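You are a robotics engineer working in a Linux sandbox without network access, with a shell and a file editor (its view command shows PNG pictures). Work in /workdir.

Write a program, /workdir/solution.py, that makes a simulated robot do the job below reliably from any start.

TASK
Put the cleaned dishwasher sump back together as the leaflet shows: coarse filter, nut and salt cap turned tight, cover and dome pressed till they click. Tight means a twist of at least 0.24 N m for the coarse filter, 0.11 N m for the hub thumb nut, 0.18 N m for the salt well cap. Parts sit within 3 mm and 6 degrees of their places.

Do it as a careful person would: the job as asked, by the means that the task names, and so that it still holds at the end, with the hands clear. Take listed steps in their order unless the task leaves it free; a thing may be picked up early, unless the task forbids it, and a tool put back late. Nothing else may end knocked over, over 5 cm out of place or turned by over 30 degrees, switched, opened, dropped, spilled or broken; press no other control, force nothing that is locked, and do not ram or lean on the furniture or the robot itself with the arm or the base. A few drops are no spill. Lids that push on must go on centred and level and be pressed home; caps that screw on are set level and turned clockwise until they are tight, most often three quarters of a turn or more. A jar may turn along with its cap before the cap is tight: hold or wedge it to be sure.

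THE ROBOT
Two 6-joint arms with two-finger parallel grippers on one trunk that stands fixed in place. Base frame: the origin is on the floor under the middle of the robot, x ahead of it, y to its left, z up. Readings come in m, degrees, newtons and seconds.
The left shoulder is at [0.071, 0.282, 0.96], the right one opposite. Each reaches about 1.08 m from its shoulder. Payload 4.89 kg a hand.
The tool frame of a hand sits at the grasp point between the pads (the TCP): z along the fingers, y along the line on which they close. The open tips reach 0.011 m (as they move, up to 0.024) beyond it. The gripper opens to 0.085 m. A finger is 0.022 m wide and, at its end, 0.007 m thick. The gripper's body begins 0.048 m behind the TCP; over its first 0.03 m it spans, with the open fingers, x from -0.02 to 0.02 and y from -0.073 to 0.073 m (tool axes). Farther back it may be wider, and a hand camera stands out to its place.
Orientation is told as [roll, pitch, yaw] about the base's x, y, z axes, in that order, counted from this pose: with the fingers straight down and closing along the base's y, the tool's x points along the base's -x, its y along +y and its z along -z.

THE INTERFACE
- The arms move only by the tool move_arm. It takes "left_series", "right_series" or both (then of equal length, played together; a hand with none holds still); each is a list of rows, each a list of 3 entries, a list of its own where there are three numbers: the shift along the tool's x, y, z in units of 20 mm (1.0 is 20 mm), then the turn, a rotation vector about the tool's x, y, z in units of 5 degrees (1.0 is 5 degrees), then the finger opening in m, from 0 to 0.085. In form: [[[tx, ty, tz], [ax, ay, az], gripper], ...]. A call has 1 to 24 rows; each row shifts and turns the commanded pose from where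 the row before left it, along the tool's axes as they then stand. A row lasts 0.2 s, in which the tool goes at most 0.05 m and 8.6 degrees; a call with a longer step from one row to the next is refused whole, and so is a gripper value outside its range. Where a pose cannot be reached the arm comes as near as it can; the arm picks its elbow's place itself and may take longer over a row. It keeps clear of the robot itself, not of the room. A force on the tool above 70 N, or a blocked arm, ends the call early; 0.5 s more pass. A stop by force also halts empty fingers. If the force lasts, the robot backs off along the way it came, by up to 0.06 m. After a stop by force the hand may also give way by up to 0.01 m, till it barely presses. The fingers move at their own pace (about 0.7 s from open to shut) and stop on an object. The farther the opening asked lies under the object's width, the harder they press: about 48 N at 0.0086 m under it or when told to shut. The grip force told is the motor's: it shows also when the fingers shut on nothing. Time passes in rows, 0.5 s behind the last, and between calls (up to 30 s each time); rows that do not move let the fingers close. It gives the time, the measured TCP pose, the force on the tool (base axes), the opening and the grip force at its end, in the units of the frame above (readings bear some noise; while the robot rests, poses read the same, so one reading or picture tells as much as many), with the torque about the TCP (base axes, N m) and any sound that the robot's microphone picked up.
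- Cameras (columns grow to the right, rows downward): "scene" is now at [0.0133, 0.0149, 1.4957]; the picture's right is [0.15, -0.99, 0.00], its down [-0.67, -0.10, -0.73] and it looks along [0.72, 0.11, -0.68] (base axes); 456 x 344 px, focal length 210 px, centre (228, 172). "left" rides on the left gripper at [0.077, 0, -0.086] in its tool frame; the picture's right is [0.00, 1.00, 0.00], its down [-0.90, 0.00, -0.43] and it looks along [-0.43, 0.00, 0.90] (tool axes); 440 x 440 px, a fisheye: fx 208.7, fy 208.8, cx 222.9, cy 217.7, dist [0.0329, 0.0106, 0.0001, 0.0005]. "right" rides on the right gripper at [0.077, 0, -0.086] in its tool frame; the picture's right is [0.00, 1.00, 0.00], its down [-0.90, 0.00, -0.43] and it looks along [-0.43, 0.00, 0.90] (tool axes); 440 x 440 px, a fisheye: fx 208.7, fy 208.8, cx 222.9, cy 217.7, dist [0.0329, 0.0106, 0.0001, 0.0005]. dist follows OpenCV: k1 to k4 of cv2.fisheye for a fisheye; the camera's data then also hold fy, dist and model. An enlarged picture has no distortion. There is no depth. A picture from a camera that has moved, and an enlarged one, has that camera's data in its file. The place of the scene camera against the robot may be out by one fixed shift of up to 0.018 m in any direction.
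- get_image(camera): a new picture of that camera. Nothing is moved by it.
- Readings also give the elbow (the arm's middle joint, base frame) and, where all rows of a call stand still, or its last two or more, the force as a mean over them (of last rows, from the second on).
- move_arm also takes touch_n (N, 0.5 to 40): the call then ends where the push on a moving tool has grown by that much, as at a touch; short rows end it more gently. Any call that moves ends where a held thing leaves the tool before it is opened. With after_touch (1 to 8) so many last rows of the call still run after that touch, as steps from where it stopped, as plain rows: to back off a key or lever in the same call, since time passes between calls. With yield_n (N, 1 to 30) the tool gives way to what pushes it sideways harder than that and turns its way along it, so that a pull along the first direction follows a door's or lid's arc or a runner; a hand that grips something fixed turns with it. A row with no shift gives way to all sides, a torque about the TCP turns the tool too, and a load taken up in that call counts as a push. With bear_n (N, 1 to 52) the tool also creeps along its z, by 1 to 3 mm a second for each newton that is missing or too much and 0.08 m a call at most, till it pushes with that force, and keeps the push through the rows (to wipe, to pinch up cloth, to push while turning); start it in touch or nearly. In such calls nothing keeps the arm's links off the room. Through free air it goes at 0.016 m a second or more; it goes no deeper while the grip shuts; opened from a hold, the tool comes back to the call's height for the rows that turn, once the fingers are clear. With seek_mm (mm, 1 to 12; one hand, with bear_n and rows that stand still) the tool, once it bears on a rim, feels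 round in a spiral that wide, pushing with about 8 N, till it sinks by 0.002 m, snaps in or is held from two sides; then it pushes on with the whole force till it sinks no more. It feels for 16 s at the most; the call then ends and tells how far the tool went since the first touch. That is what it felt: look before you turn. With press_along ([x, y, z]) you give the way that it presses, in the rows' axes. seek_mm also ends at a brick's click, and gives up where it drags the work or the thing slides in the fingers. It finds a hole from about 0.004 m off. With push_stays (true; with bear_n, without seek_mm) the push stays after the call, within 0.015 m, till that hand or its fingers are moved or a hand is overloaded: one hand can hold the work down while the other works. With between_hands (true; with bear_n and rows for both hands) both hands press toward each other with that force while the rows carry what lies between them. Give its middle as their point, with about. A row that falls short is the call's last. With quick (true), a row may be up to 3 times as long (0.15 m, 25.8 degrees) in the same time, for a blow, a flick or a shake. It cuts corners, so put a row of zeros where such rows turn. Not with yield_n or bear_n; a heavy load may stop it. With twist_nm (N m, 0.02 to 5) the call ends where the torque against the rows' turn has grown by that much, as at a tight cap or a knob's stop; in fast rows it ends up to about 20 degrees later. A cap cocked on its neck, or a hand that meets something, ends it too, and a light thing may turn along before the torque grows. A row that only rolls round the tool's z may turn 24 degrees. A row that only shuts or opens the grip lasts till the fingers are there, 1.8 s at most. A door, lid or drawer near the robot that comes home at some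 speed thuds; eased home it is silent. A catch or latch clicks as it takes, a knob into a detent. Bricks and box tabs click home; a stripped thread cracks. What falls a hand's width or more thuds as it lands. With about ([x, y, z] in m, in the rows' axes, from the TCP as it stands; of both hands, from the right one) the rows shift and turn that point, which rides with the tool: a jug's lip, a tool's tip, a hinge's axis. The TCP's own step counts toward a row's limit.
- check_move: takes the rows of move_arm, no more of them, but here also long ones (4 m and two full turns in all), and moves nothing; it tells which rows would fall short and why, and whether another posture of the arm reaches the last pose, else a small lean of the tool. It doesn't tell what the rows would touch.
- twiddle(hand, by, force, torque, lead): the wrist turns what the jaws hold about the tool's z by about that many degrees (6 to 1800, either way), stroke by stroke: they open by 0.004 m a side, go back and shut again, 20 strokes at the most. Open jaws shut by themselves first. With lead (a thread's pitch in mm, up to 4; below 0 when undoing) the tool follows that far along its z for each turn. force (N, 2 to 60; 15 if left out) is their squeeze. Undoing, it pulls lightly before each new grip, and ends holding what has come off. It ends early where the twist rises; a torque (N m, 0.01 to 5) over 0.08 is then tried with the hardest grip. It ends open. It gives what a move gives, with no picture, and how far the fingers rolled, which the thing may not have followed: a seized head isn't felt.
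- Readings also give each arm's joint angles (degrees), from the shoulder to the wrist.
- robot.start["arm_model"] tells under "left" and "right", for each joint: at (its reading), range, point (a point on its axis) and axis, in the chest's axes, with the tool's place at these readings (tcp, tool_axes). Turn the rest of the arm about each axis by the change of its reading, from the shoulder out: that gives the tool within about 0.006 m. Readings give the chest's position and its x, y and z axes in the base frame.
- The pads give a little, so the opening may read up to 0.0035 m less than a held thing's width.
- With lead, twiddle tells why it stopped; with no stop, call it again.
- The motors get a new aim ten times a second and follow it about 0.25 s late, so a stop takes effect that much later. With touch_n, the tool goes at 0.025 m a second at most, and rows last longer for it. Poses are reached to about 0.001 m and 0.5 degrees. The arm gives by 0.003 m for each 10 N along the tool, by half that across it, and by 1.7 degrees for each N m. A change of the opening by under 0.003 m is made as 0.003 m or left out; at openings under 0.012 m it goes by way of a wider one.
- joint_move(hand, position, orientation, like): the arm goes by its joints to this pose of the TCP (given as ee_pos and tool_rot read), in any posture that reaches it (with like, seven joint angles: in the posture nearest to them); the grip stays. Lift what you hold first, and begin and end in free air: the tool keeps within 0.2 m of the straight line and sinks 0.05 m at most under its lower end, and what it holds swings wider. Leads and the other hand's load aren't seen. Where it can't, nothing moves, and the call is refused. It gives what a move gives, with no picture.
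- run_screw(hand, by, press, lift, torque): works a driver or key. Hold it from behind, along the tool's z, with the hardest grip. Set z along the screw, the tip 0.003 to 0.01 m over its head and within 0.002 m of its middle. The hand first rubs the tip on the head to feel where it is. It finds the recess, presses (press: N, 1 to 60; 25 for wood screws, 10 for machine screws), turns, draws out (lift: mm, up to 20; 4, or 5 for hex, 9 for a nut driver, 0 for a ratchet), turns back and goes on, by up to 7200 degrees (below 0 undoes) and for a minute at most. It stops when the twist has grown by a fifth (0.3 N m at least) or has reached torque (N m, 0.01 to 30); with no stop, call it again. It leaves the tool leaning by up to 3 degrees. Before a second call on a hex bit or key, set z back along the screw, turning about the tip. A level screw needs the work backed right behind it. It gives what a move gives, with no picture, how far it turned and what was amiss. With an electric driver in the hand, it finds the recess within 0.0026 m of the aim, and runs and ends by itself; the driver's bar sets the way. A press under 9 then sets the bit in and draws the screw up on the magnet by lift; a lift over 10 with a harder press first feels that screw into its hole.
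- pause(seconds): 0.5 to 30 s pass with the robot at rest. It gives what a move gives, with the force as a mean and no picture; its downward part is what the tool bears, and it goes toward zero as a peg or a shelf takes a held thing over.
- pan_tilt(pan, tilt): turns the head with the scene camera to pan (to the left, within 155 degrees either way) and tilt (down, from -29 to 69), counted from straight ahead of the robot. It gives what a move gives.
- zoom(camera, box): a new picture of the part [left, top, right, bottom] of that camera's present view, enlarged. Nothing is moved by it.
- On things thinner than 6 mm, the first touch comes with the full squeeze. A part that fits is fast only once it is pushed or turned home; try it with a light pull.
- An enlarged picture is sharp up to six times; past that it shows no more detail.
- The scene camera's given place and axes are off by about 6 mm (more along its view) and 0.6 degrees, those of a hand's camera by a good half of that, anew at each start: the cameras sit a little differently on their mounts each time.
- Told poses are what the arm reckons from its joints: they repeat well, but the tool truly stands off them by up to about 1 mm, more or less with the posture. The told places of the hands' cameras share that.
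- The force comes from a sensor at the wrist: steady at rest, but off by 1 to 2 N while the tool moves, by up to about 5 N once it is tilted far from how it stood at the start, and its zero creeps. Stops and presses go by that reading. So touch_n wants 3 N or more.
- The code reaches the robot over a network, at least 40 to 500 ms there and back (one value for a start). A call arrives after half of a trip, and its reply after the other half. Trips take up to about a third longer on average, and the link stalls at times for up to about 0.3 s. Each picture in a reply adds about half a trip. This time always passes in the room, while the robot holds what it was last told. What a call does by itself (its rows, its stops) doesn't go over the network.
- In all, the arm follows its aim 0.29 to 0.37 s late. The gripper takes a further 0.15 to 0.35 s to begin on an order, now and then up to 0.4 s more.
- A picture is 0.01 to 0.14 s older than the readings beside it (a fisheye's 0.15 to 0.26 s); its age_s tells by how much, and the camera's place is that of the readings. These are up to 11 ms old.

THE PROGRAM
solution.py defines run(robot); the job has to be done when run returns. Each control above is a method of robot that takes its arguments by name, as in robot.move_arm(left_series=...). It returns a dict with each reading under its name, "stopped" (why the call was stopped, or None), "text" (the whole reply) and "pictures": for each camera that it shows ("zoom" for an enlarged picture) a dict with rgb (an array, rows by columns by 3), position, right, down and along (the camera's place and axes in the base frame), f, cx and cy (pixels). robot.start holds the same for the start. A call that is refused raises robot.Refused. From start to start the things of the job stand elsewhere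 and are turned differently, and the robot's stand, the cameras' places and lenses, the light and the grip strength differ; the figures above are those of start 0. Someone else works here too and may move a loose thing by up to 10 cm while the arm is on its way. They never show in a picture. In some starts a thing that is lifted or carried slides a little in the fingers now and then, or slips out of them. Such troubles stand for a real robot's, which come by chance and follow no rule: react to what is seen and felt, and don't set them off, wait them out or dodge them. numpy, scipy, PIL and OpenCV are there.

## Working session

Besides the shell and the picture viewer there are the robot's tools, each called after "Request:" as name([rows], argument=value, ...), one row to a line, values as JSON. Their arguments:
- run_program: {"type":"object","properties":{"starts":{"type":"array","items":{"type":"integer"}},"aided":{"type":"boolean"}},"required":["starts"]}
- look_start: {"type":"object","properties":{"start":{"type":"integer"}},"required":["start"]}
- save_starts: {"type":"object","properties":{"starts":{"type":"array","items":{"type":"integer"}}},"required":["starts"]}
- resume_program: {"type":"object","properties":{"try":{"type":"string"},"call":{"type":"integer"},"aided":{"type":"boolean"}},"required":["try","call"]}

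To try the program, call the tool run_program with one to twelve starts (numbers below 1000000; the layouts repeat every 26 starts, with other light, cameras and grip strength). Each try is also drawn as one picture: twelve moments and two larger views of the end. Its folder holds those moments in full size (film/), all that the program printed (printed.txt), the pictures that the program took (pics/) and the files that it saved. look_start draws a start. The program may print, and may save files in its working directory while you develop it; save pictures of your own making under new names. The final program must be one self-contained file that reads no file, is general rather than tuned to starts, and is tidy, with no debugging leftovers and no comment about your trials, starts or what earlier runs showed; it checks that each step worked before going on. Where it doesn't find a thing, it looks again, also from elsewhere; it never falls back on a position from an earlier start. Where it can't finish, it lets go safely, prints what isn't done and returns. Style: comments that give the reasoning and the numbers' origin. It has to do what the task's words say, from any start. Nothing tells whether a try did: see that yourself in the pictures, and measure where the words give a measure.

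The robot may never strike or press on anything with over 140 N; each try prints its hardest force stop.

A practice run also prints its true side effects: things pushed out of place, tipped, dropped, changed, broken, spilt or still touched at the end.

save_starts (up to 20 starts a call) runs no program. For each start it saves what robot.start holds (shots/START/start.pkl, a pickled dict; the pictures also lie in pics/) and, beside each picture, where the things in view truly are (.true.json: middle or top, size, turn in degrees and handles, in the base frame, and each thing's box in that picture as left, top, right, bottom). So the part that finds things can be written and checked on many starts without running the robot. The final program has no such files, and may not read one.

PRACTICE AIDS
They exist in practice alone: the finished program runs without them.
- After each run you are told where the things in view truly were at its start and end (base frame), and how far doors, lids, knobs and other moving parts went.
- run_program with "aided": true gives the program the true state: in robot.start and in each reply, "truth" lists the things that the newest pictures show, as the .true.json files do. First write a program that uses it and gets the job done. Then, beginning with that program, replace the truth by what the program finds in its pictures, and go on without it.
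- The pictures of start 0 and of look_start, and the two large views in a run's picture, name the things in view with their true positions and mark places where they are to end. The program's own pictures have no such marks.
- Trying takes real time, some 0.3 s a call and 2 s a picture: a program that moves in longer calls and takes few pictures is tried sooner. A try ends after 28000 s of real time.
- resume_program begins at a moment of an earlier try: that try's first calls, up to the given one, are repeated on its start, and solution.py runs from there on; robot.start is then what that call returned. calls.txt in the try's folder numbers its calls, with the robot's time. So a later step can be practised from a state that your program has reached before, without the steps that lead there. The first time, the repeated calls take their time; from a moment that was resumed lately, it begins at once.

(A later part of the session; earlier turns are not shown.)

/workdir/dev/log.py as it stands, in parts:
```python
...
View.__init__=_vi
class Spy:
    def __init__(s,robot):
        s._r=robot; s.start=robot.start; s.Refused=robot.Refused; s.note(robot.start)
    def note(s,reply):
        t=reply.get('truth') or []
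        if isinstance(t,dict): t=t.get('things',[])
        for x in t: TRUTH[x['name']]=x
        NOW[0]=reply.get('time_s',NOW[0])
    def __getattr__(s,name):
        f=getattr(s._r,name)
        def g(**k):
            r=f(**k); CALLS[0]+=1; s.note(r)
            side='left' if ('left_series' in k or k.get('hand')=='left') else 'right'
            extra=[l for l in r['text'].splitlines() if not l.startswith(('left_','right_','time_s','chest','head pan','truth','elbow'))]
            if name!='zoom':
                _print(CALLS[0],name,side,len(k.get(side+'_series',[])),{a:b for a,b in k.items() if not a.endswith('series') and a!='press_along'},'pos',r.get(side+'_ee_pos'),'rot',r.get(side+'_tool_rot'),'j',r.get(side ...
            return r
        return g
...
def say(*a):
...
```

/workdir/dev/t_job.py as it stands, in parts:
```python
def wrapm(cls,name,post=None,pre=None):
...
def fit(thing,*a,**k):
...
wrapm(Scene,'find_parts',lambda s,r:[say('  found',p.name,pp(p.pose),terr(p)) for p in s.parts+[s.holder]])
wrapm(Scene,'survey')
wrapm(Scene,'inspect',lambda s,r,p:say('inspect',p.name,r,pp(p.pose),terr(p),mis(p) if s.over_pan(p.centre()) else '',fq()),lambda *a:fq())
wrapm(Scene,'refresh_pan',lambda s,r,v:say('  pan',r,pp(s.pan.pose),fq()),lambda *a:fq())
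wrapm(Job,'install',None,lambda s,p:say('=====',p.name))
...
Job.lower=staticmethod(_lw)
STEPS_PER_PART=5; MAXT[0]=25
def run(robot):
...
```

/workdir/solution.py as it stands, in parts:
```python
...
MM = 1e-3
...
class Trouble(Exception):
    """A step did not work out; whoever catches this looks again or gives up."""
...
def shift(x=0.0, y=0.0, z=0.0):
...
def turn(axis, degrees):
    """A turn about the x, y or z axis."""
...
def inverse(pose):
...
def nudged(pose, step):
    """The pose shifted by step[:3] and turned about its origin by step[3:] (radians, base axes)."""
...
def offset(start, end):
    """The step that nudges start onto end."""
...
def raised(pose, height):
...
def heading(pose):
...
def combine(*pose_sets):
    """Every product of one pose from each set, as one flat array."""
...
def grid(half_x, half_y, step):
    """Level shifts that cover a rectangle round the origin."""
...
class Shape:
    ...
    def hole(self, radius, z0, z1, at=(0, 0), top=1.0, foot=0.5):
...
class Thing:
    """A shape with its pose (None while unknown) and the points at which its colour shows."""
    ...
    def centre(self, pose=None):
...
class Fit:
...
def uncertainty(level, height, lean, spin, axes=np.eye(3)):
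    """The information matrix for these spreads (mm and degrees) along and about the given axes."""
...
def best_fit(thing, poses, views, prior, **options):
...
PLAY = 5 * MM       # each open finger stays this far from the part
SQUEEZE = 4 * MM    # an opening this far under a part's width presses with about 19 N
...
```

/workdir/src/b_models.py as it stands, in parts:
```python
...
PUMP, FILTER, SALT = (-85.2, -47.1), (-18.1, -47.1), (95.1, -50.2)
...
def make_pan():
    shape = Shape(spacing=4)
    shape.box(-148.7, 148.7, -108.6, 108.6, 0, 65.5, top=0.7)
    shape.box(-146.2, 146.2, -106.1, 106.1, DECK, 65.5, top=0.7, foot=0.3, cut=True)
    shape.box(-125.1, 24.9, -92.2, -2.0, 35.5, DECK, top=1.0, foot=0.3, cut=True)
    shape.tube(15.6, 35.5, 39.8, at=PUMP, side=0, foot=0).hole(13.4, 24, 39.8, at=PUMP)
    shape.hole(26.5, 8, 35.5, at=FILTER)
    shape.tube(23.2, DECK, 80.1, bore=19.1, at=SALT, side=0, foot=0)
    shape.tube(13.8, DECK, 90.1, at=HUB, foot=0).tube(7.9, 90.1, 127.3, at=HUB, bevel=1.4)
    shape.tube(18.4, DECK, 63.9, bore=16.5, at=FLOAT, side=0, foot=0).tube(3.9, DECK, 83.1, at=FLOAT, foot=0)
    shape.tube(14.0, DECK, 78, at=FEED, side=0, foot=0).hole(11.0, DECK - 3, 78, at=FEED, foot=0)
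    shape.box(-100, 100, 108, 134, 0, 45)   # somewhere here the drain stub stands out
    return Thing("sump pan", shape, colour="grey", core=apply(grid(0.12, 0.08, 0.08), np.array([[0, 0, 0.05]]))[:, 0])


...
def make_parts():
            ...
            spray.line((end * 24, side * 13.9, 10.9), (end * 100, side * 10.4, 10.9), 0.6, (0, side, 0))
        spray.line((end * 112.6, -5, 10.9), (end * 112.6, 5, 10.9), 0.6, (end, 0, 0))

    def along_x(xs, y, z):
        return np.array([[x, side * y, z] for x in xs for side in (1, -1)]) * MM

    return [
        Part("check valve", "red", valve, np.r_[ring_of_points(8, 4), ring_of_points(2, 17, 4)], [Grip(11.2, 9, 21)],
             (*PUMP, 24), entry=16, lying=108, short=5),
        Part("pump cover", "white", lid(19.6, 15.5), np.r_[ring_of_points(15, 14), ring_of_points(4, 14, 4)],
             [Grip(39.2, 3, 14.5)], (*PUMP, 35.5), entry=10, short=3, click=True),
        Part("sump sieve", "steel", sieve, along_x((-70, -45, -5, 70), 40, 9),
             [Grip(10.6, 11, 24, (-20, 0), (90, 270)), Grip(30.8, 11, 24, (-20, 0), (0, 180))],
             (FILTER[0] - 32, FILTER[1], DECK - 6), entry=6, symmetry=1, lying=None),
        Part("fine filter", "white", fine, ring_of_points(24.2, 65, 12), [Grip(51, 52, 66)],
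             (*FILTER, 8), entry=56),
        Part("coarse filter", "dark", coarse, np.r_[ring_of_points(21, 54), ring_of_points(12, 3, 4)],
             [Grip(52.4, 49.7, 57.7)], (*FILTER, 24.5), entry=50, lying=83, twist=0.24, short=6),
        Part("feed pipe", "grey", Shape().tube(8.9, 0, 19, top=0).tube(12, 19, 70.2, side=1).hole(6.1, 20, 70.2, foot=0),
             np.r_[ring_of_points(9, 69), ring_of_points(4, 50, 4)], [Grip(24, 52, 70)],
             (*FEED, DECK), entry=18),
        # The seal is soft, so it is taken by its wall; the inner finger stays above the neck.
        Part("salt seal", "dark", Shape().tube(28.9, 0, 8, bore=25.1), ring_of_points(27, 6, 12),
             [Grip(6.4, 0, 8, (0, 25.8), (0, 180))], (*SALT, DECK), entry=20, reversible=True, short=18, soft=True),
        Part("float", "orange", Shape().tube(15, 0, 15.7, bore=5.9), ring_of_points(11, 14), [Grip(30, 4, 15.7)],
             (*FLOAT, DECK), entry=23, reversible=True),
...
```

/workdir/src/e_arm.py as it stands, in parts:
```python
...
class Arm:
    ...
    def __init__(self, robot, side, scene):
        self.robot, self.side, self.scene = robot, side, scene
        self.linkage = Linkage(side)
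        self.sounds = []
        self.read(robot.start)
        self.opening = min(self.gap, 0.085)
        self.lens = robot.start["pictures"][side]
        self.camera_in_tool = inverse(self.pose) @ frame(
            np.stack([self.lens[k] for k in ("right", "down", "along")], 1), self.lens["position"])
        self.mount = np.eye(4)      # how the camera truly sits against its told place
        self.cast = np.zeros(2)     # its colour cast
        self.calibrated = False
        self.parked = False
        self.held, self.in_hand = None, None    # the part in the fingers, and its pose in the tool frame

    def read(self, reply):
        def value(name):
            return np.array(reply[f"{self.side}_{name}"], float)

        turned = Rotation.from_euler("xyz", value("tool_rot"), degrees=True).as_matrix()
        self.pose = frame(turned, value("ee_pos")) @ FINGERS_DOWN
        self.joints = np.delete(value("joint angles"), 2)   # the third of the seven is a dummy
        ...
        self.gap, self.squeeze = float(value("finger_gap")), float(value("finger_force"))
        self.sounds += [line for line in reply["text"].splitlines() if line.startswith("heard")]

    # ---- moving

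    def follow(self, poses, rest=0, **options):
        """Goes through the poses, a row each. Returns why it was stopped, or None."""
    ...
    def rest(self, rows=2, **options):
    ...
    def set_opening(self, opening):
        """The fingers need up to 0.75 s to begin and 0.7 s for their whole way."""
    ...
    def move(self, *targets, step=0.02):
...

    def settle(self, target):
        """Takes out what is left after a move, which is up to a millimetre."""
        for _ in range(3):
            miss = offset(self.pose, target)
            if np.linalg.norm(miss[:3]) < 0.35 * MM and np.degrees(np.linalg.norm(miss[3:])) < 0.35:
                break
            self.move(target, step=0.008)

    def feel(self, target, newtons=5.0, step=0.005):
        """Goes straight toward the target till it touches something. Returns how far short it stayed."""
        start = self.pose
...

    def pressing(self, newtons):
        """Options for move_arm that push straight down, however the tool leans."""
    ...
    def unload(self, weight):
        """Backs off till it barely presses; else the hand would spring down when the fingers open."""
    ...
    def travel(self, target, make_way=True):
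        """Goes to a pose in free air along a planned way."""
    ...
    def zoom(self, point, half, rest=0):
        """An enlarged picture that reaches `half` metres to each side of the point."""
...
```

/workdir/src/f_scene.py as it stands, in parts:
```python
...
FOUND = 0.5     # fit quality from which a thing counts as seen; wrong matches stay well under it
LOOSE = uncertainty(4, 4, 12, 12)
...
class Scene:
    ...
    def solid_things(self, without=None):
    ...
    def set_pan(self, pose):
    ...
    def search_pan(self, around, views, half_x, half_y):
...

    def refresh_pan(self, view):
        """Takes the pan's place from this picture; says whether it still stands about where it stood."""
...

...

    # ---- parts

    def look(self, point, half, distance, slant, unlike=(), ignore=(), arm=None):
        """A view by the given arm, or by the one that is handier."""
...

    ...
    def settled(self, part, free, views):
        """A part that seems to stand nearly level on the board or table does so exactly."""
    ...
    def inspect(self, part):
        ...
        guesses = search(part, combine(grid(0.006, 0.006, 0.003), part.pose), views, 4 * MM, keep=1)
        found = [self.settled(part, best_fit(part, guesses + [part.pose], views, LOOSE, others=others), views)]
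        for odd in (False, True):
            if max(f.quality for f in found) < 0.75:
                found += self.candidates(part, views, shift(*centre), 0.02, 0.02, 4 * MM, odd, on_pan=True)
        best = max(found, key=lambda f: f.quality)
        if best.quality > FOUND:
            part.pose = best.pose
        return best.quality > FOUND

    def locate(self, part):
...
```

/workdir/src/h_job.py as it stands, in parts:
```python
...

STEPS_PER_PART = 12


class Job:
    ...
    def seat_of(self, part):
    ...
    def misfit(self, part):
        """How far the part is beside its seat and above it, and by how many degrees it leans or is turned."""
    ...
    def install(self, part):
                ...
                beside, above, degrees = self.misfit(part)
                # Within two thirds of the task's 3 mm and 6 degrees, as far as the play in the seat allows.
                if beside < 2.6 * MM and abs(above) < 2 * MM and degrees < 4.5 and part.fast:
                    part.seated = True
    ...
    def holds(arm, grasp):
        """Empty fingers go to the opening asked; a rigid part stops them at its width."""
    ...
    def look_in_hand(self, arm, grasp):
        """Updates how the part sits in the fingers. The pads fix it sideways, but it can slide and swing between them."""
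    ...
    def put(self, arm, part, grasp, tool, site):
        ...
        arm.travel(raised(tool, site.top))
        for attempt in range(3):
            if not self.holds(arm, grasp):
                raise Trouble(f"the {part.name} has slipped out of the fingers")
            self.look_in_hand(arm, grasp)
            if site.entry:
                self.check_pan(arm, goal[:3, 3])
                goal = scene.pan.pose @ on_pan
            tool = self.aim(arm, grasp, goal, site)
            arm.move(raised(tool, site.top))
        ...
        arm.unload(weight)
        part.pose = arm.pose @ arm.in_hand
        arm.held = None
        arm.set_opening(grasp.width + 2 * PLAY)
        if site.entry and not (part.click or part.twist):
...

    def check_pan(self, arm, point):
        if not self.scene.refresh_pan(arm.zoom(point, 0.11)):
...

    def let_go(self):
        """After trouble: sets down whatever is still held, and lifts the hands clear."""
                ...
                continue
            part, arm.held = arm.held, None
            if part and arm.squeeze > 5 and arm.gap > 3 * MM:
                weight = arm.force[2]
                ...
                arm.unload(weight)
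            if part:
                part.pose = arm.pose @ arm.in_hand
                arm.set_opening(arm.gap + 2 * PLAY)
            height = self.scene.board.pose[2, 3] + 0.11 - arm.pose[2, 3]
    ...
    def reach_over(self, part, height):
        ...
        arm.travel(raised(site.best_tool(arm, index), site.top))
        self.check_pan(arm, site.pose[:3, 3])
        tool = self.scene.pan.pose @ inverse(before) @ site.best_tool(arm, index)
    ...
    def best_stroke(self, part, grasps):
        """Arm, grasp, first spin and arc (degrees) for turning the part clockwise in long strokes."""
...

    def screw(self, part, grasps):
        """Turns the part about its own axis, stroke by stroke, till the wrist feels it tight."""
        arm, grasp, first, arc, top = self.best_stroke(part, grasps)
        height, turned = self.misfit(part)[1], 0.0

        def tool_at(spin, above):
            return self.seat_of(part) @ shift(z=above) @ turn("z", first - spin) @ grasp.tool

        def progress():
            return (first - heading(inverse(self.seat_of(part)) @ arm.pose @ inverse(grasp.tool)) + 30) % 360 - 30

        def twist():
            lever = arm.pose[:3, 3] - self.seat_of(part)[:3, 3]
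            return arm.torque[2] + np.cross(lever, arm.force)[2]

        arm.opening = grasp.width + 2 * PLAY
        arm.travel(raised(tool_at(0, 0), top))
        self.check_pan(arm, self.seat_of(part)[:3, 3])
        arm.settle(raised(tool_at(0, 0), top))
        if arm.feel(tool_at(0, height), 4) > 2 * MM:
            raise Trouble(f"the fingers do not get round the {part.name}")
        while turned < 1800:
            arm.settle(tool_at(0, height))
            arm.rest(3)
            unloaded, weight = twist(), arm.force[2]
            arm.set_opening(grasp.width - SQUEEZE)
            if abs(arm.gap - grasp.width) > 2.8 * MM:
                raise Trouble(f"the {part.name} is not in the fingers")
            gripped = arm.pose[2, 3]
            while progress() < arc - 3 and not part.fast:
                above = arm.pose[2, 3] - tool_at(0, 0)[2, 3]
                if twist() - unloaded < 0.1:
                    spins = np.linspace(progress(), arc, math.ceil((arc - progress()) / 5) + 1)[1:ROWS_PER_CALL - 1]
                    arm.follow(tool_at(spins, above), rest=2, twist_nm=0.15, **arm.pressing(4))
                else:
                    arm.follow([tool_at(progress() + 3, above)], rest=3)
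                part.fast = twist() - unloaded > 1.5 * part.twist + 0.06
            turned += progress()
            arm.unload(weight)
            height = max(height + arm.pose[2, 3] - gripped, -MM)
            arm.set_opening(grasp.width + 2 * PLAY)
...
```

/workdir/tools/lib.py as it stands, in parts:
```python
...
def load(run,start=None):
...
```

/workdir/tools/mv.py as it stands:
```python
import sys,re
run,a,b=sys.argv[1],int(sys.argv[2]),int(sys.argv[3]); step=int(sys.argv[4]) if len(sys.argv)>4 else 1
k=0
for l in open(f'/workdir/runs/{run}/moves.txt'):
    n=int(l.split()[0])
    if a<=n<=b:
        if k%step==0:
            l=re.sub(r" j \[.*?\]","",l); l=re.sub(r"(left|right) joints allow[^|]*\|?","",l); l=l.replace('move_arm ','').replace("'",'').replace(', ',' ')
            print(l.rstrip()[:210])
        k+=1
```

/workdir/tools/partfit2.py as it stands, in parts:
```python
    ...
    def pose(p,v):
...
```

```bash
cd /workdir && sed -n 133,141p runs/024_start0/trace.txt | cut -c1-200; python3 tools/mv.py 024_start0 563 590 | cut -c1-150;  python3 tools/mv.py 024_start0 800 836 3| cut -c1-150
```

```text
[552 1125s v112 c146]   lowered, short 3.6 F [ 1.1 -3.1  0.6]
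[559 1138s v114 c150] inspect coarse filter True [951.14  68.11 776.53] yaw -19.1 tilt 0.7  truth-err [-0.42 -0.98  0.38] ttilt 0 beside 0.8 above 2.4 deg 0.7 [0.56, 0.55, 0.27, 0.26, 0.37, 0.28, 0.21
[559 1138s v114 c150] stroke left pitch 24 w52 c1.7 tipz 49.8 (np.float64(300.0), 90.0)
[562 1149s v115 c150]   pan True [905.94  90.16 749.59] yaw 85.9 tilt 0.0 [0.69]
[813 1446s v115 c151] screwed True
[817 1453s v117 c155] inspect coarse filter True [951.54  66.66 759.82] yaw -7.7 tilt 1.9  truth-err [ -0.25  -1.18 -13.35] ttilt 0 beside 0.9 above -14.3 deg 1.9 [0.46, 0.42, 0.34, 0.35, 0.36, 0.41, 
[817 1453s v117 c155] stroke left pitch 24 w52 c1.7 tipz 49.8 (np.float64(300.0), 90.0)
[819 1460s v118 c155]   pan True [905.79  90.06 749.59] yaw 85.9 tilt 0.0 [0.68]
[827 1476s v118 c155] screwed True
563 left 2 {} pos [0.9507 0.0677 0.9022] rot [0.2 -24.0 25.7] F [2.0 -3.1 -1.4] M [0.47 0.21 0.23] gap 0.0625 0.1
564 left 2 {} pos [0.9496 0.0687 0.9018] rot [-0.3 -24.2 26.3] F [2.4 -2.8 -0.8] M [0.41 0.3 0.23] gap 0.0625 0.1
565 left 2 {} pos [0.9501 0.0675 0.9032] rot [-0.2 -23.7 25.8] F [1.8 -3.6 -1.9] M [0.54 0.17 0.25] gap 0.0625 0.0
566 left 12 {touch_n: 4} pos [0.9505 0.0677 0.8454] rot [0.3 -24.3 25.6] F [1.8 -3.4 0.1] M [0.48 0.27 0.25] gap 0.0625 0.1
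567 left 2 {} pos [0.9504 0.0688 0.8451] rot [-0.3 -24.2 26.2] F [2.0 -2.8 -1.1] M [0.42 0.23 0.22] gap 0.0625 0.0
568 left 2 {} pos [0.9507 0.0678 0.8451] rot [0.4 -23.8 26.0] F [1.5 -3.7 -0.9] M [0.55 0.18 0.25] gap 0.0625 0.0
569 left 2 {} pos [0.9498 0.0678 0.8449] rot [-0.3 -24.2 25.8] F [1.9 -3.6 -1.0] M [0.53 0.23 0.26] gap 0.0625 0.1
570 left 3 {} pos [0.9498 0.0678 0.845] rot [-0.3 -24.2 25.7] F [1.9 -3.8 -0.9] M [0.54 0.23 0.26] gap 0.0625 0.1
571 left 5 {} pos [0.9497 0.0677 0.8451] rot [-0.3 -24.2 25.8] F [1.9 -3.7 -0.8] M [0.53 0.24 0.28] gap 0.0522 18.4
572 left 20 {twist_nm: 0.15 bear_n: 4} pos [0.9511 0.0711 0.8434] rot [0.2 -23.7 -64.0] F [2.0 -0.6 3.5] M [0.42 -0.19 0.14] gap 0.0522 17.7
573 left 2 {} pos [0.9511 0.0712 0.8434] rot [0.2 -23.9 -64.0] F [3.0 -1.1 1.9] M [0.62 -0.18 0.11] gap 0.0522 18.0
574 left 5 {} pos [0.9503 0.0703 0.8426] rot [-0.4 -23.8 -63.8] F [0.3 -2.7 0.8] M [0.4 0.11 0.08] gap 0.0622 0.1
575 left 13 {} pos [0.9503 0.0681 0.8433] rot [-0.1 -24.0 25.7] F [2.1 -3.8 -1.5] M [0.55 0.23 0.26] gap 0.0622 0.1
576 left 3 {} pos [0.9503 0.0682 0.8434] rot [-0.1 -24.0 25.7] F [2.0 -3.5 -1.4] M [0.52 0.22 0.24] gap 0.0622 0.1
577 left 5 {} pos [0.9504 0.068 0.8436] rot [-0.2 -24.0 25.7] F [0.7 -3.3 -1.1] M [0.48 0.16 0.26] gap 0.0525 18.2
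578 left 20 {twist_nm: 0.15 bear_n: 4} pos [0.9515 0.0706 0.8419] rot [0.5 -24.0 -64.3] F [1.1 -0.8 4.2] M [0.47 -0.11 0.12] gap 0.0525 17.7
579 left 2 {} pos [0.9515 0.0706 0.8419] rot [0.5 -23.9 -64.3] F [3.2 -0.7 0.5] M [0.45 -0.18 0.11] gap 0.0525 17.9
580 left 5 {} pos [0.9504 0.0692 0.8416] rot [0.0 -23.8 -64.1] F [0.1 -2.2 0.6] M [0.34 0.07 0.08] gap 0.0622 0.1
581 left 13 {} pos [0.9503 0.0679 0.842] rot [-0.2 -24.0 25.9] F [1.4 -2.3 -1.1] M [0.35 0.15 0.16] gap 0.0622 0.1
582 left 3 {} pos [0.9503 0.068 0.842] rot [-0.2 -24.0 25.8] F [1.4 -2.4 -0.9] M [0.36 0.16 0.17] gap 0.0622 0.1
583 left 5 {} pos [0.9503 0.0679 0.8421] rot [-0.3 -24.0 25.8] F [2.6 -5.2 -1.0] M [0.37 0.12 0.21] gap 0.0525 18.3
584 left 20 {twist_nm: 0.15 bear_n: 4} pos [0.9502 0.068 0.8413] rot [0.1 -24.4 19.0] F [2.1 -3.3 -0.8] M [0.47 0.17 -0.16] gap 0.0525 19.6 stopped in
585 left 19 {twist_nm: 0.15 bear_n: 4} pos [0.9504 0.0681 0.8412] rot [-0.1 -24.3 18.4] F [1.9 -2.8 -0.4] M [0.33 0.11 -0.14] gap 0.0525 18.8 stopped 
586 left 19 {twist_nm: 0.15 bear_n: 4} pos [0.9506 0.0682 0.8408] rot [0.0 -24.4 17.6] F [2.3 -2.9 -0.7] M [0.42 0.16 -0.12] gap 0.0525 19.4 stopped i
587 left 19 {twist_nm: 0.15 bear_n: 4} pos [0.9511 0.0683 0.8401] rot [0.0 -24.2 17.0] F [3.1 -3.8 -0.9] M [0.48 0.07 -0.1] gap 0.0525 19.2 stopped in
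588 left 19 {twist_nm: 0.15 bear_n: 4} pos [0.9512 0.0684 0.84] rot [0.0 -24.2 16.6] F [2.4 -3.1 -0.4] M [0.46 0.2 -0.08] gap 0.0525 18.1 stopped in r
589 left 19 {twist_nm: 0.15 bear_n: 4} pos [0.9512 0.0684 0.8399] rot [0.0 -24.3 15.9] F [2.3 -3.5 -0.3] M [0.48 0.3 -0.19] gap 0.0529 18.7 stopped in
590 left 19 {twist_nm: 0.15 bear_n: 4} pos [0.951 0.0684 0.8396] rot [0.0 -24.4 14.9] F [2.2 -2.4 -0.5] M [0.39 0.17 -0.24] gap 0.0529 19.5 stopped in
800 left 4 {twist_nm: 0.15 bear_n: 4} pos [0.951 0.0701 0.8306] rot [0.2 -24.2 -57.8] F [0.0 -1.9 0.8] M [0.46 -0.02 0.11] gap 0.0525 20.3 stopped in 
803 left 13 {} pos [0.9501 0.0688 0.8418] rot [0.1 -24.1 26.0] F [1.7 -3.4 -1.2] M [0.51 0.19 0.24] gap 0.0633 0.1
806 left 2 {} pos [0.9496 0.0682 0.8419] rot [0.1 -24.1 26.0] F [1.7 -3.9 -0.8] M [0.56 0.2 0.26] gap 0.0633 0.0
809 left 4 {} pos [0.9505 0.0681 0.8421] rot [0.0 -23.8 23.4] F [7.5 -7.3 -1.5] M [0.48 0.15 0.57] gap 0.0522 17.9
812 left 5 {} pos [0.9502 0.0683 0.842] rot [-0.1 -24.0 18.0] F [1.4 -2.8 -0.9] M [0.42 0.16 0.2] gap 0.0625 0.1
816 left 18 {} pos [0.9428 0.1652 0.8799] rot [11.5 30.3 107.9] F [-0.3 -1.4 1.0] M [0.26 -0.02 0.05] gap 0.0625 0.1
821 left 2 {} pos [0.9502 0.068 0.9025] rot [-0.2 -23.7 25.8] F [2.4 -3.2 -0.7] M [0.46 0.29 0.23] gap 0.0625 0.0
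824 left 3 {} pos [0.95 0.0682 0.8286] rot [0.1 -24.2 26.0] F [2.4 -3.9 -0.2] M [0.53 0.32 0.3] gap 0.0625 0.0
827 left 7 {} pos [0.9504 0.0686 0.8884] rot [0.0 -24.2 25.7] F [1.3 -3.0 -1.5] M [0.47 0.11 0.21] gap 0.0629 0.0
832 left 15 {} pos [0.8869 -0.0954 0.8898] rot [-19.1 -3.1 78.5] F [0.6 -2.3 -0.1] M [0.35 0.12 0.14] gap 0.0629 0.0
```

```bash
cd /workdir && ls shots/0 shots/0/pics; python3 - <<'E'
import json
d=json.load(open('/workdir/shots/0/pics/000_scene.true.json'))
for x in (d if isinstance(d,list) else d.get('things',d)):
    print({k:v for k,v in x.items() if k not in('box',)} if isinstance(x,dict) else x)
E
grep -n "check valve" runs/024_start4/trace.txt | cut -c1-200 | head -12
```

```text
shots/0:
pics
start.pkl

shots/0/pics:
000_left.json
000_left.png
000_left.true.json
000_right.json
000_right.png
000_right.true.json
000_scene.json
000_scene.png
000_scene.true.json
{'name': 'sump pan', 'centre': [0.894, 0.091, 0.812], 'size': [0.3, 0.244, 0.127], 'yaw': 86.0, 'tilt': 0, 'foot_top_z': [0.749, 0.876]}
{'name': 'check valve', 'centre': [0.696, 0.319, 0.759], 'size': [0.023, 0.023, 0.021], 'yaw': -54.0, 'tilt': 0, 'foot_top_z': [0.749, 0.77]}
{'name': 'sump sieve', 'centre': [0.835, 0.395, 0.761], 'size': [0.158, 0.098, 0.024], 'yaw': -90.0, 'tilt': 0, 'foot_top_z': [0.749, 0.773]}
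{'name': 'fine filter', 'centre': [0.73, 0.4, 0.782], 'size': [0.051, 0.051, 0.066], 'yaw': -90.0, 'tilt': 0, 'foot_top_z': [0.749, 0.815]}
{'name': 'bearing ring', 'centre': [0.693, -0.038, 0.753], 'size': [0.032, 0.032, 0.008], 'yaw': -115.0, 'tilt': 0, 'foot_top_z': [0.749, 0.757]}
{'name': 'short spray arm', 'centre': [0.72, 0.13, 0.757], 'size': [0.224, 0.04, 0.016], 'yaw': -90.0, 'tilt': 0, 'foot_top_z': [0.749, 0.765]}
{'name': 'float', 'centre': [0.905, -0.269, 0.757], 'size': [0.03, 0.03, 0.016], 'yaw': 119.0, 'tilt': 0, 'foot_top_z': [0.749, 0.765]}
{'name': 'salt seal', 'centre': [0.746, -0.219, 0.753], 'size': [0.058, 0.058, 0.008], 'yaw': 67.0, 'tilt': 0, 'foot_top_z': [0.749, 0.757]}
{'name': 'feed pipe', 'centre': [0.915, -0.13, 0.784], 'size': [0.024, 0.024, 0.07], 'yaw': 93.0, 'tilt': 0, 'foot_top_z': [0.749, 0.819]}
{'name': 'pump cover', 'centre': [0.688, 0.462, 0.757], 'size': [0.039, 0.039, 0.016], 'yaw': 83.0, 'tilt': 0, 'foot_top_z': [0.749, 0.764]}
{'name': 'coarse filter', 'centre': [0.963, 0.458, 0.773], 'size': [0.053, 0.053, 0.07], 'yaw': -146.0, 'tilt': 83, 'foot_top_z': [0.743, 0.804]}
{'name': 'hub thumb nut', 'centre': [0.691, -0.112, 0.758], 'size': [0.032, 0.032, 0.018], 'yaw': 20.0, 'tilt': 0, 'foot_top_z': [0.749, 0.767]}
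{'name': 'float dome', 'centre': [0.87, -0.187, 0.763], 'size': [0.044, 0.044, 0.029], 'yaw': 172.0, 'tilt': 0, 'foot_top_z': [0.749, 0.778]}
{'name': 'salt well cap', 'centre': [0.998, -0.129, 0.758], 'size': [0.058, 0.058, 0.019], 'yaw': -128.0, 'tilt': 0, 'foot_top_z': [0.749, 0.768]}
4:[49 117s v23 c52]   found check valve [625.4  425.4  749.46] yaw 8.1 tilt 0.0  truth-err [ 0.4  -0.6   1.06] ttilt 0
18:[49 117s v23 c52] ===== check valve
19:[53 155s v25 c54] inspect check valve True [625.17 425.28 749.54] yaw 9.0 tilt 0.0  truth-err [ 0.17 -0.72  1.14] ttilt 0  [0.79, 0.78, 0.79]
25:[83 211s v30 c58] inspect check valve True [788.09 214.52 775.72] yaw 0.0 tilt 0.3  truth-err [ 0.04 -0.46  1.32] ttilt 0 beside 0.4 above 2.3 deg 0.3 [0.78, 0.82, 0.66]
31:[110 259s v35 c63] inspect check valve True [788.56 213.84 775.83] yaw 7.6 tilt 1.2  truth-err [-0.57 -0.98  1.43] ttilt 0 beside 0.8 above 2.4 deg 1.2 [0.83, 0.82, 0.66]
41:[151 326s v42 c68] inspect check valve True [788.46 214.16 776.05] yaw 0.0 tilt 1.0  truth-err [-0.49 -0.02  1.65] ttilt 0 beside 0.8 above 2.6 deg 1.0 [0.81, 0.82, 0.66]
51:[192 405s v49 c73] inspect check valve True [787.91 214.11 776.15] yaw 0.2 tilt 1.9  truth-err [-0.45  0.12  0.74] ttilt 1 beside 0.5 above 2.7 deg 1.9 [0.79, 0.82, 0.6]
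59:[217 449s v53 c77] TROUBLE check valve: the pan is no longer where it was
```

View /workdir/start0/pics/000_scene.png

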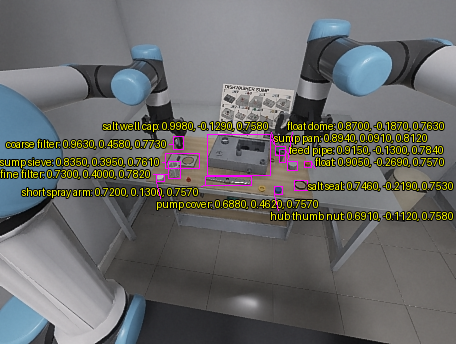

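```bash
cd /workdir && cat > /tmp/ed.py <<'E'
def sub(path,old,new,count=1):
    s=open('/workdir/'+path).read()
    assert s.count(old)>=1,(path,old[:60])
    assert count==0 or s.count(old)==count,(path,old[:60],s.count(old))
    open('/workdir/'+path,'w').write(s.replace(old,new))
def cut(path,start,end,new):
    s=open('/workdir/'+path).read()
    i=s.index(start); j=len(s) if end is None else s.index(end,i)
    open('/workdir/'+path,'w').write(s[:i]+new+s[j:])
E
cp /tmp/ed.py tools/ed.py; python3 - <<'E'
exec(open('/workdir/tools/ed.py').read())
sub('dev/log.py',"            r=f(**k); CALLS[0]+=1; s.note(r)\n","            if NOW[0]>CAP[0] or CALLS[0]>CAP[1] or time.time()-T0>CAP[2]: raise RuntimeError('dev cap')\n            r=f(**k); CALLS[0]+=1; s.note(r)\n")
sub('dev/log.py',"class Spy:","CAP=[2200,1400,3000]; T0=time.time()\nclass Spy:")
sub('src/b_models.py',"(*PUMP, 24), entry=16, lying=108, short=5)","(*PUMP, 26), entry=14, lying=108, short=3)")
sub('src/b_models.py',".hole(13.4, 24, 39.8, at=PUMP)",".hole(13.4, 26, 39.8, at=PUMP)")
sub('src/b_models.py',"(*FILTER, 24.5), entry=50, lying=83, twist=0.24, short=6)","(*FILTER, 24.2), entry=50, lying=83, twist=0.24, short=4.5)")
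sub('src/e_arm.py',"""        self.sounds = []
        self.read(robot.start)""","""        self.sounds = []
        self.held, self.in_hand = None, None    # the part in the fingers, and its pose in the tool frame
        self.read(robot.start)""")
sub('src/e_arm.py',"""        self.parked = False
        self.held, self.in_hand = None, None    # the part in the fingers, and its pose in the tool frame
""","""        self.parked = False
""")
sub('src/e_arm.py',"""line.startswith("heard")]
""","""line.startswith("heard")]
        if self.held:
            self.held.pose = self.pose @ self.in_hand
""")
cut('src/e_arm.py',"    def settle(self, target):","    def feel(",'''    def settle(self, target):
        """Takes out what is left after a move. The wrist has half a degree of backlash, which is left alone."""
        for _ in range(3):
            miss = offset(self.pose, target)
            miss[3:] *= np.degrees(np.linalg.norm(miss[3:])) > 0.7
            if np.linalg.norm(miss[:3]) < 0.45 * MM and not miss[3:].any():
                break
            self.move(nudged(self.pose, miss), step=0.008)

''')
cut('src/f_scene.py',"    def refresh_pan(self, view):","    # ---- parts",'''    def refresh_pan(self, view, sure):
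        """Corrects the pan's place by a few millimetres, if its edges fit the picture with that quality."""
        edges, others = Thing("", self.pan.shape), self.solid_things(self.pan)
        guesses = combine(self.pan.pose, grid(0.003, 0.003, 0.003)[::2])
        seen = best_fit(edges, guesses, [view], uncertainty(2, 0.05, 0.01, 0.7), around=self.pan.pose, others=others)
        if seen.quality > sure:
            self.set_pan(shift(*seen.pose[:2, 3], self.pan.pose[2, 3]) @ turn("z", heading(seen.pose)))
        return seen.quality > sure

    def locate_pan(self, arm):
        """Makes sure of the pan's place from farther off; it may have been moved by 10 cm."""
        views = []
        for attempt in range(4):
            half, distance = (0.26, 0.4) if attempt else (0.16, 0.3)
            views.append(arm.look(self.pan.centre(), half, distance, 20, unlike=views, ignore=self.solid_things()))
            if attempt:
                seen = self.search_pan(self.pan.pose, views[-1:], 0.13, 0.13)
                if seen.quality > 0.8 * FOUND:
                    self.set_pan(shift(*seen.pose[:2, 3], self.pan.pose[2, 3]) @ turn("z", heading(seen.pose)))
            if self.refresh_pan(views[-1], 0.85 * FOUND):
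                return
        raise Trouble("the pan is not to be seen")

''')
sub('src/f_scene.py',"""        best = max(found, key=lambda f: f.quality)
        if best.quality > FOUND:
            part.pose = best.pose
        return best.quality > FOUND
""","""        # Much of a seated part is hidden, so that a wrong fit can come close to the true one.
        seat = part.centre(self.pan.pose @ part.seat)
        found = [f for f in found if np.linalg.norm((part.centre(f.pose) - seat)[:2]) > 6 * MM
                 or part.centre(f.pose)[2] > seat[2] - 3 * MM]
        best = max(found, key=lambda f: f.quality + 0.08 * (np.linalg.norm(part.centre(f.pose) - centre) < 3 * MM),
                   default=Fit(None, 0.0, None))
        if best.quality > 0.9 * FOUND:
            part.pose = best.pose
        return best.quality > 0.9 * FOUND
""")
sub('src/f_scene.py',"""        found = [self.settled(part, best_fit(part, guesses + [part.pose], views, LOOSE, others=others), views)]
""","""        found = [self.settled(part, fit(part, pose, views, LOOSE, others=others), views) for pose in guesses + [part.pose]]
""")
cut('src/h_job.py',"    def check_pan(self, arm, point):","    def let_go(",'''    def check_pan(self, arm, part):
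        """Looks at the pan from over the part's seat, as the errors of this posture then cancel.

        Chance fits reach a quality of 0.4, so a view that the hand or its load spoils needs backing from another.
        """
        scene = self.scene
        if not scene.refresh_pan(arm.zoom(self.seat_of(part)[:3, 3], 0.12), 0.44):
            over_seat = inverse(scene.pan.pose) @ arm.pose
            scene.locate_pan(arm)
            arm.travel(scene.pan.pose @ over_seat)
            scene.refresh_pan(arm.zoom(self.seat_of(part)[:3, 3], 0.12), 0.3)

''')
sub('src/h_job.py',"""        for attempt in range(3):
            if not self.holds(arm, grasp):
                raise Trouble(f"the {part.name} has slipped out of the fingers")
            self.look_in_hand(arm, grasp)
            if site.entry:
                self.check_pan(arm, goal[:3, 3])
                goal = scene.pan.pose @ on_pan
            tool""","""        for attempt in range(3):
            if site.entry:
                self.check_pan(arm, part)
                goal = scene.pan.pose @ on_pan
            if not self.holds(arm, grasp):
                raise Trouble(f"the {part.name} has slipped out of the fingers")
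            self.look_in_hand(arm, grasp)
            tool""")
sub('src/h_job.py',"self.check_pan(arm, site.pose[:3, 3])","self.check_pan(arm, part)")
sub('src/h_job.py',"""        part.pose = arm.pose @ arm.in_hand
        arm.held = None
        arm.set_opening(grasp""","""        arm.held = None
        arm.set_opening(grasp""")
sub('src/h_job.py',"""                part.pose = arm.pose @ arm.in_hand
                arm.set_opening(arm.gap""","""                arm.set_opening(arm.gap""")
sub('src/h_job.py',"""            part, arm.held = arm.held, None
            if part and arm.squeeze""","""            if arm.held and arm.squeeze""")
sub('src/h_job.py',"""            if part:
                arm.set_opening(arm.gap""","""            if arm.held:
                arm.held = None
                arm.set_opening(arm.gap""")
sub('src/h_job.py',"""                # Within two thirds of the task's 3 mm and 6 degrees, as far as the play in the seat allows.
                if beside < 2.6 * MM and abs(above) < 2 * MM and degrees < 4.5 and part.fast:""","""                # The seats leave about 2 mm of play sideways; a part that is not down in its seat stands 3 mm too high.
                if beside < 3 * MM and abs(above) < 2.2 * MM and degrees < 4.5 and part.fast:""")
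cut('src/h_job.py',"    def screw(self, part, grasps):",None,'''    def screw(self, part, grasps):
        """Turns the part about its own axis: in long strokes till it is snug, then in small steps till it is tight.

        The wrist's zero wanders with the pose, so the twist is measured against the open hand in the same place.
        """
        arm, grasp, first, arc, top = self.best_stroke(part, grasps)
        wanted = 1.25 * part.twist + 0.05   # the reading scatters by 0.03 N m
        height, turned, snug = max(self.misfit(part)[1], 0), 0.0, False

        def tool_at(spin, above):
            return self.seat_of(part) @ shift(z=above) @ turn("z", first - spin) @ grasp.tool

        def progress():
            return (first - heading(inverse(self.seat_of(part)) @ arm.pose @ inverse(grasp.tool)) + 30) % 360 - 30

        def twist():
            lever = arm.pose[:3, 3] - self.seat_of(part)[:3, 3]
            return arm.torque[2] + np.cross(lever, arm.force)[2]

        arm.opening = grasp.width + 2 * PLAY
        arm.travel(raised(tool_at(0, 0), top))
        self.check_pan(arm, part)
        arm.settle(raised(tool_at(0, 0), top))
        if arm.feel(tool_at(0, height), 4) > 2 * MM:
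            raise Trouble(f"the fingers do not get round the {part.name}")
        for _ in range(GRIPS_PER_THREAD):
            if progress() > arc - 10:
                arm.follow(tool_at(np.linspace(progress(), 0, math.ceil(progress() / 7.5) + 1)[1:], height), rest=1)
            begun = progress()
            arm.settle(tool_at(begun, height))
            arm.rest(2)
            free, weight, loads = twist(), arm.force[2], [0.0, 0.0]
            arm.set_opening(grasp.width - SQUEEZE)
            if abs(arm.gap - grasp.width) > 2.8 * MM:
                raise Trouble(f"the {part.name} is not in the fingers")
            gripped = arm.pose[2, 3]
            if snug:
                while min(loads[-2:]) < free + wanted and len(loads) < 12 and progress() < arc:
                    arm.follow([tool_at(progress() + 2.5, arm.pose[2, 3] - tool_at(0, 0)[2, 3])], rest=3)
                    loads.append(twist())
            else:
                spins = np.linspace(begun, arc, math.ceil((arc - begun) / 5) + 1)[1:]
                snug = bool(arm.follow(tool_at(spins, height), rest=1, twist_nm=0.15, **arm.pressing(4)))
            turned += progress() - begun
            arm.unload(weight)
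            height = max(height + arm.pose[2, 3] - gripped, 0)
            arm.set_opening(grasp.width + 2 * PLAY)
            if len(loads) > 2:
                part.fast = min(loads[-2:]) - twist() > wanted
                snug = loads[-1] - twist() > 0.5 * part.twist
            if part.fast or turned > 1500:
                break
        arm.move(raised(arm.pose, top), step=0.01)
        part.pose = self.seat_of(part)
''')
sub('src/h_job.py',"free, weight, loads = twist(), arm.force[2], [0.0, 0.0]","free, weight, loads = twist(), arm.force[2], [-np.inf]")
sub('src/h_job.py',"len(loads) < 12 and","len(loads) < 11 and")
sub('src/h_job.py',"if len(loads) > 2:","if len(loads) > 1:")
sub('src/h_job.py',"STEPS_PER_PART = 12\n","STEPS_PER_PART = 12\nGRIPS_PER_THREAD = 40\n")
sub('dev/t_job.py',"lambda s,r,v:say('  pan'","lambda s,r,v,q:say('  pan'")
sub('dev/t_job.py',"wrapm(Scene,'survey')","wrapm(Scene,'survey'); wrapm(Scene,'locate_pan'); wrapm(Job,'check_pan')")
E
sed -i 's/STEPS_PER_PART=5; MAXT\[0\]=25/STEPS_PER_PART=5; MAXT[0]=14/' dev/t_job.py; ./mk t_job && python3 -c "import ast;ast.parse(open('solution.py').read())" && cat mk
```

```text
#!/bin/bash
cd /workdir; cat src/[a-z]_*.py dev/log.py dev/$1.py > solution.py; python -m py_compile solution.py
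```

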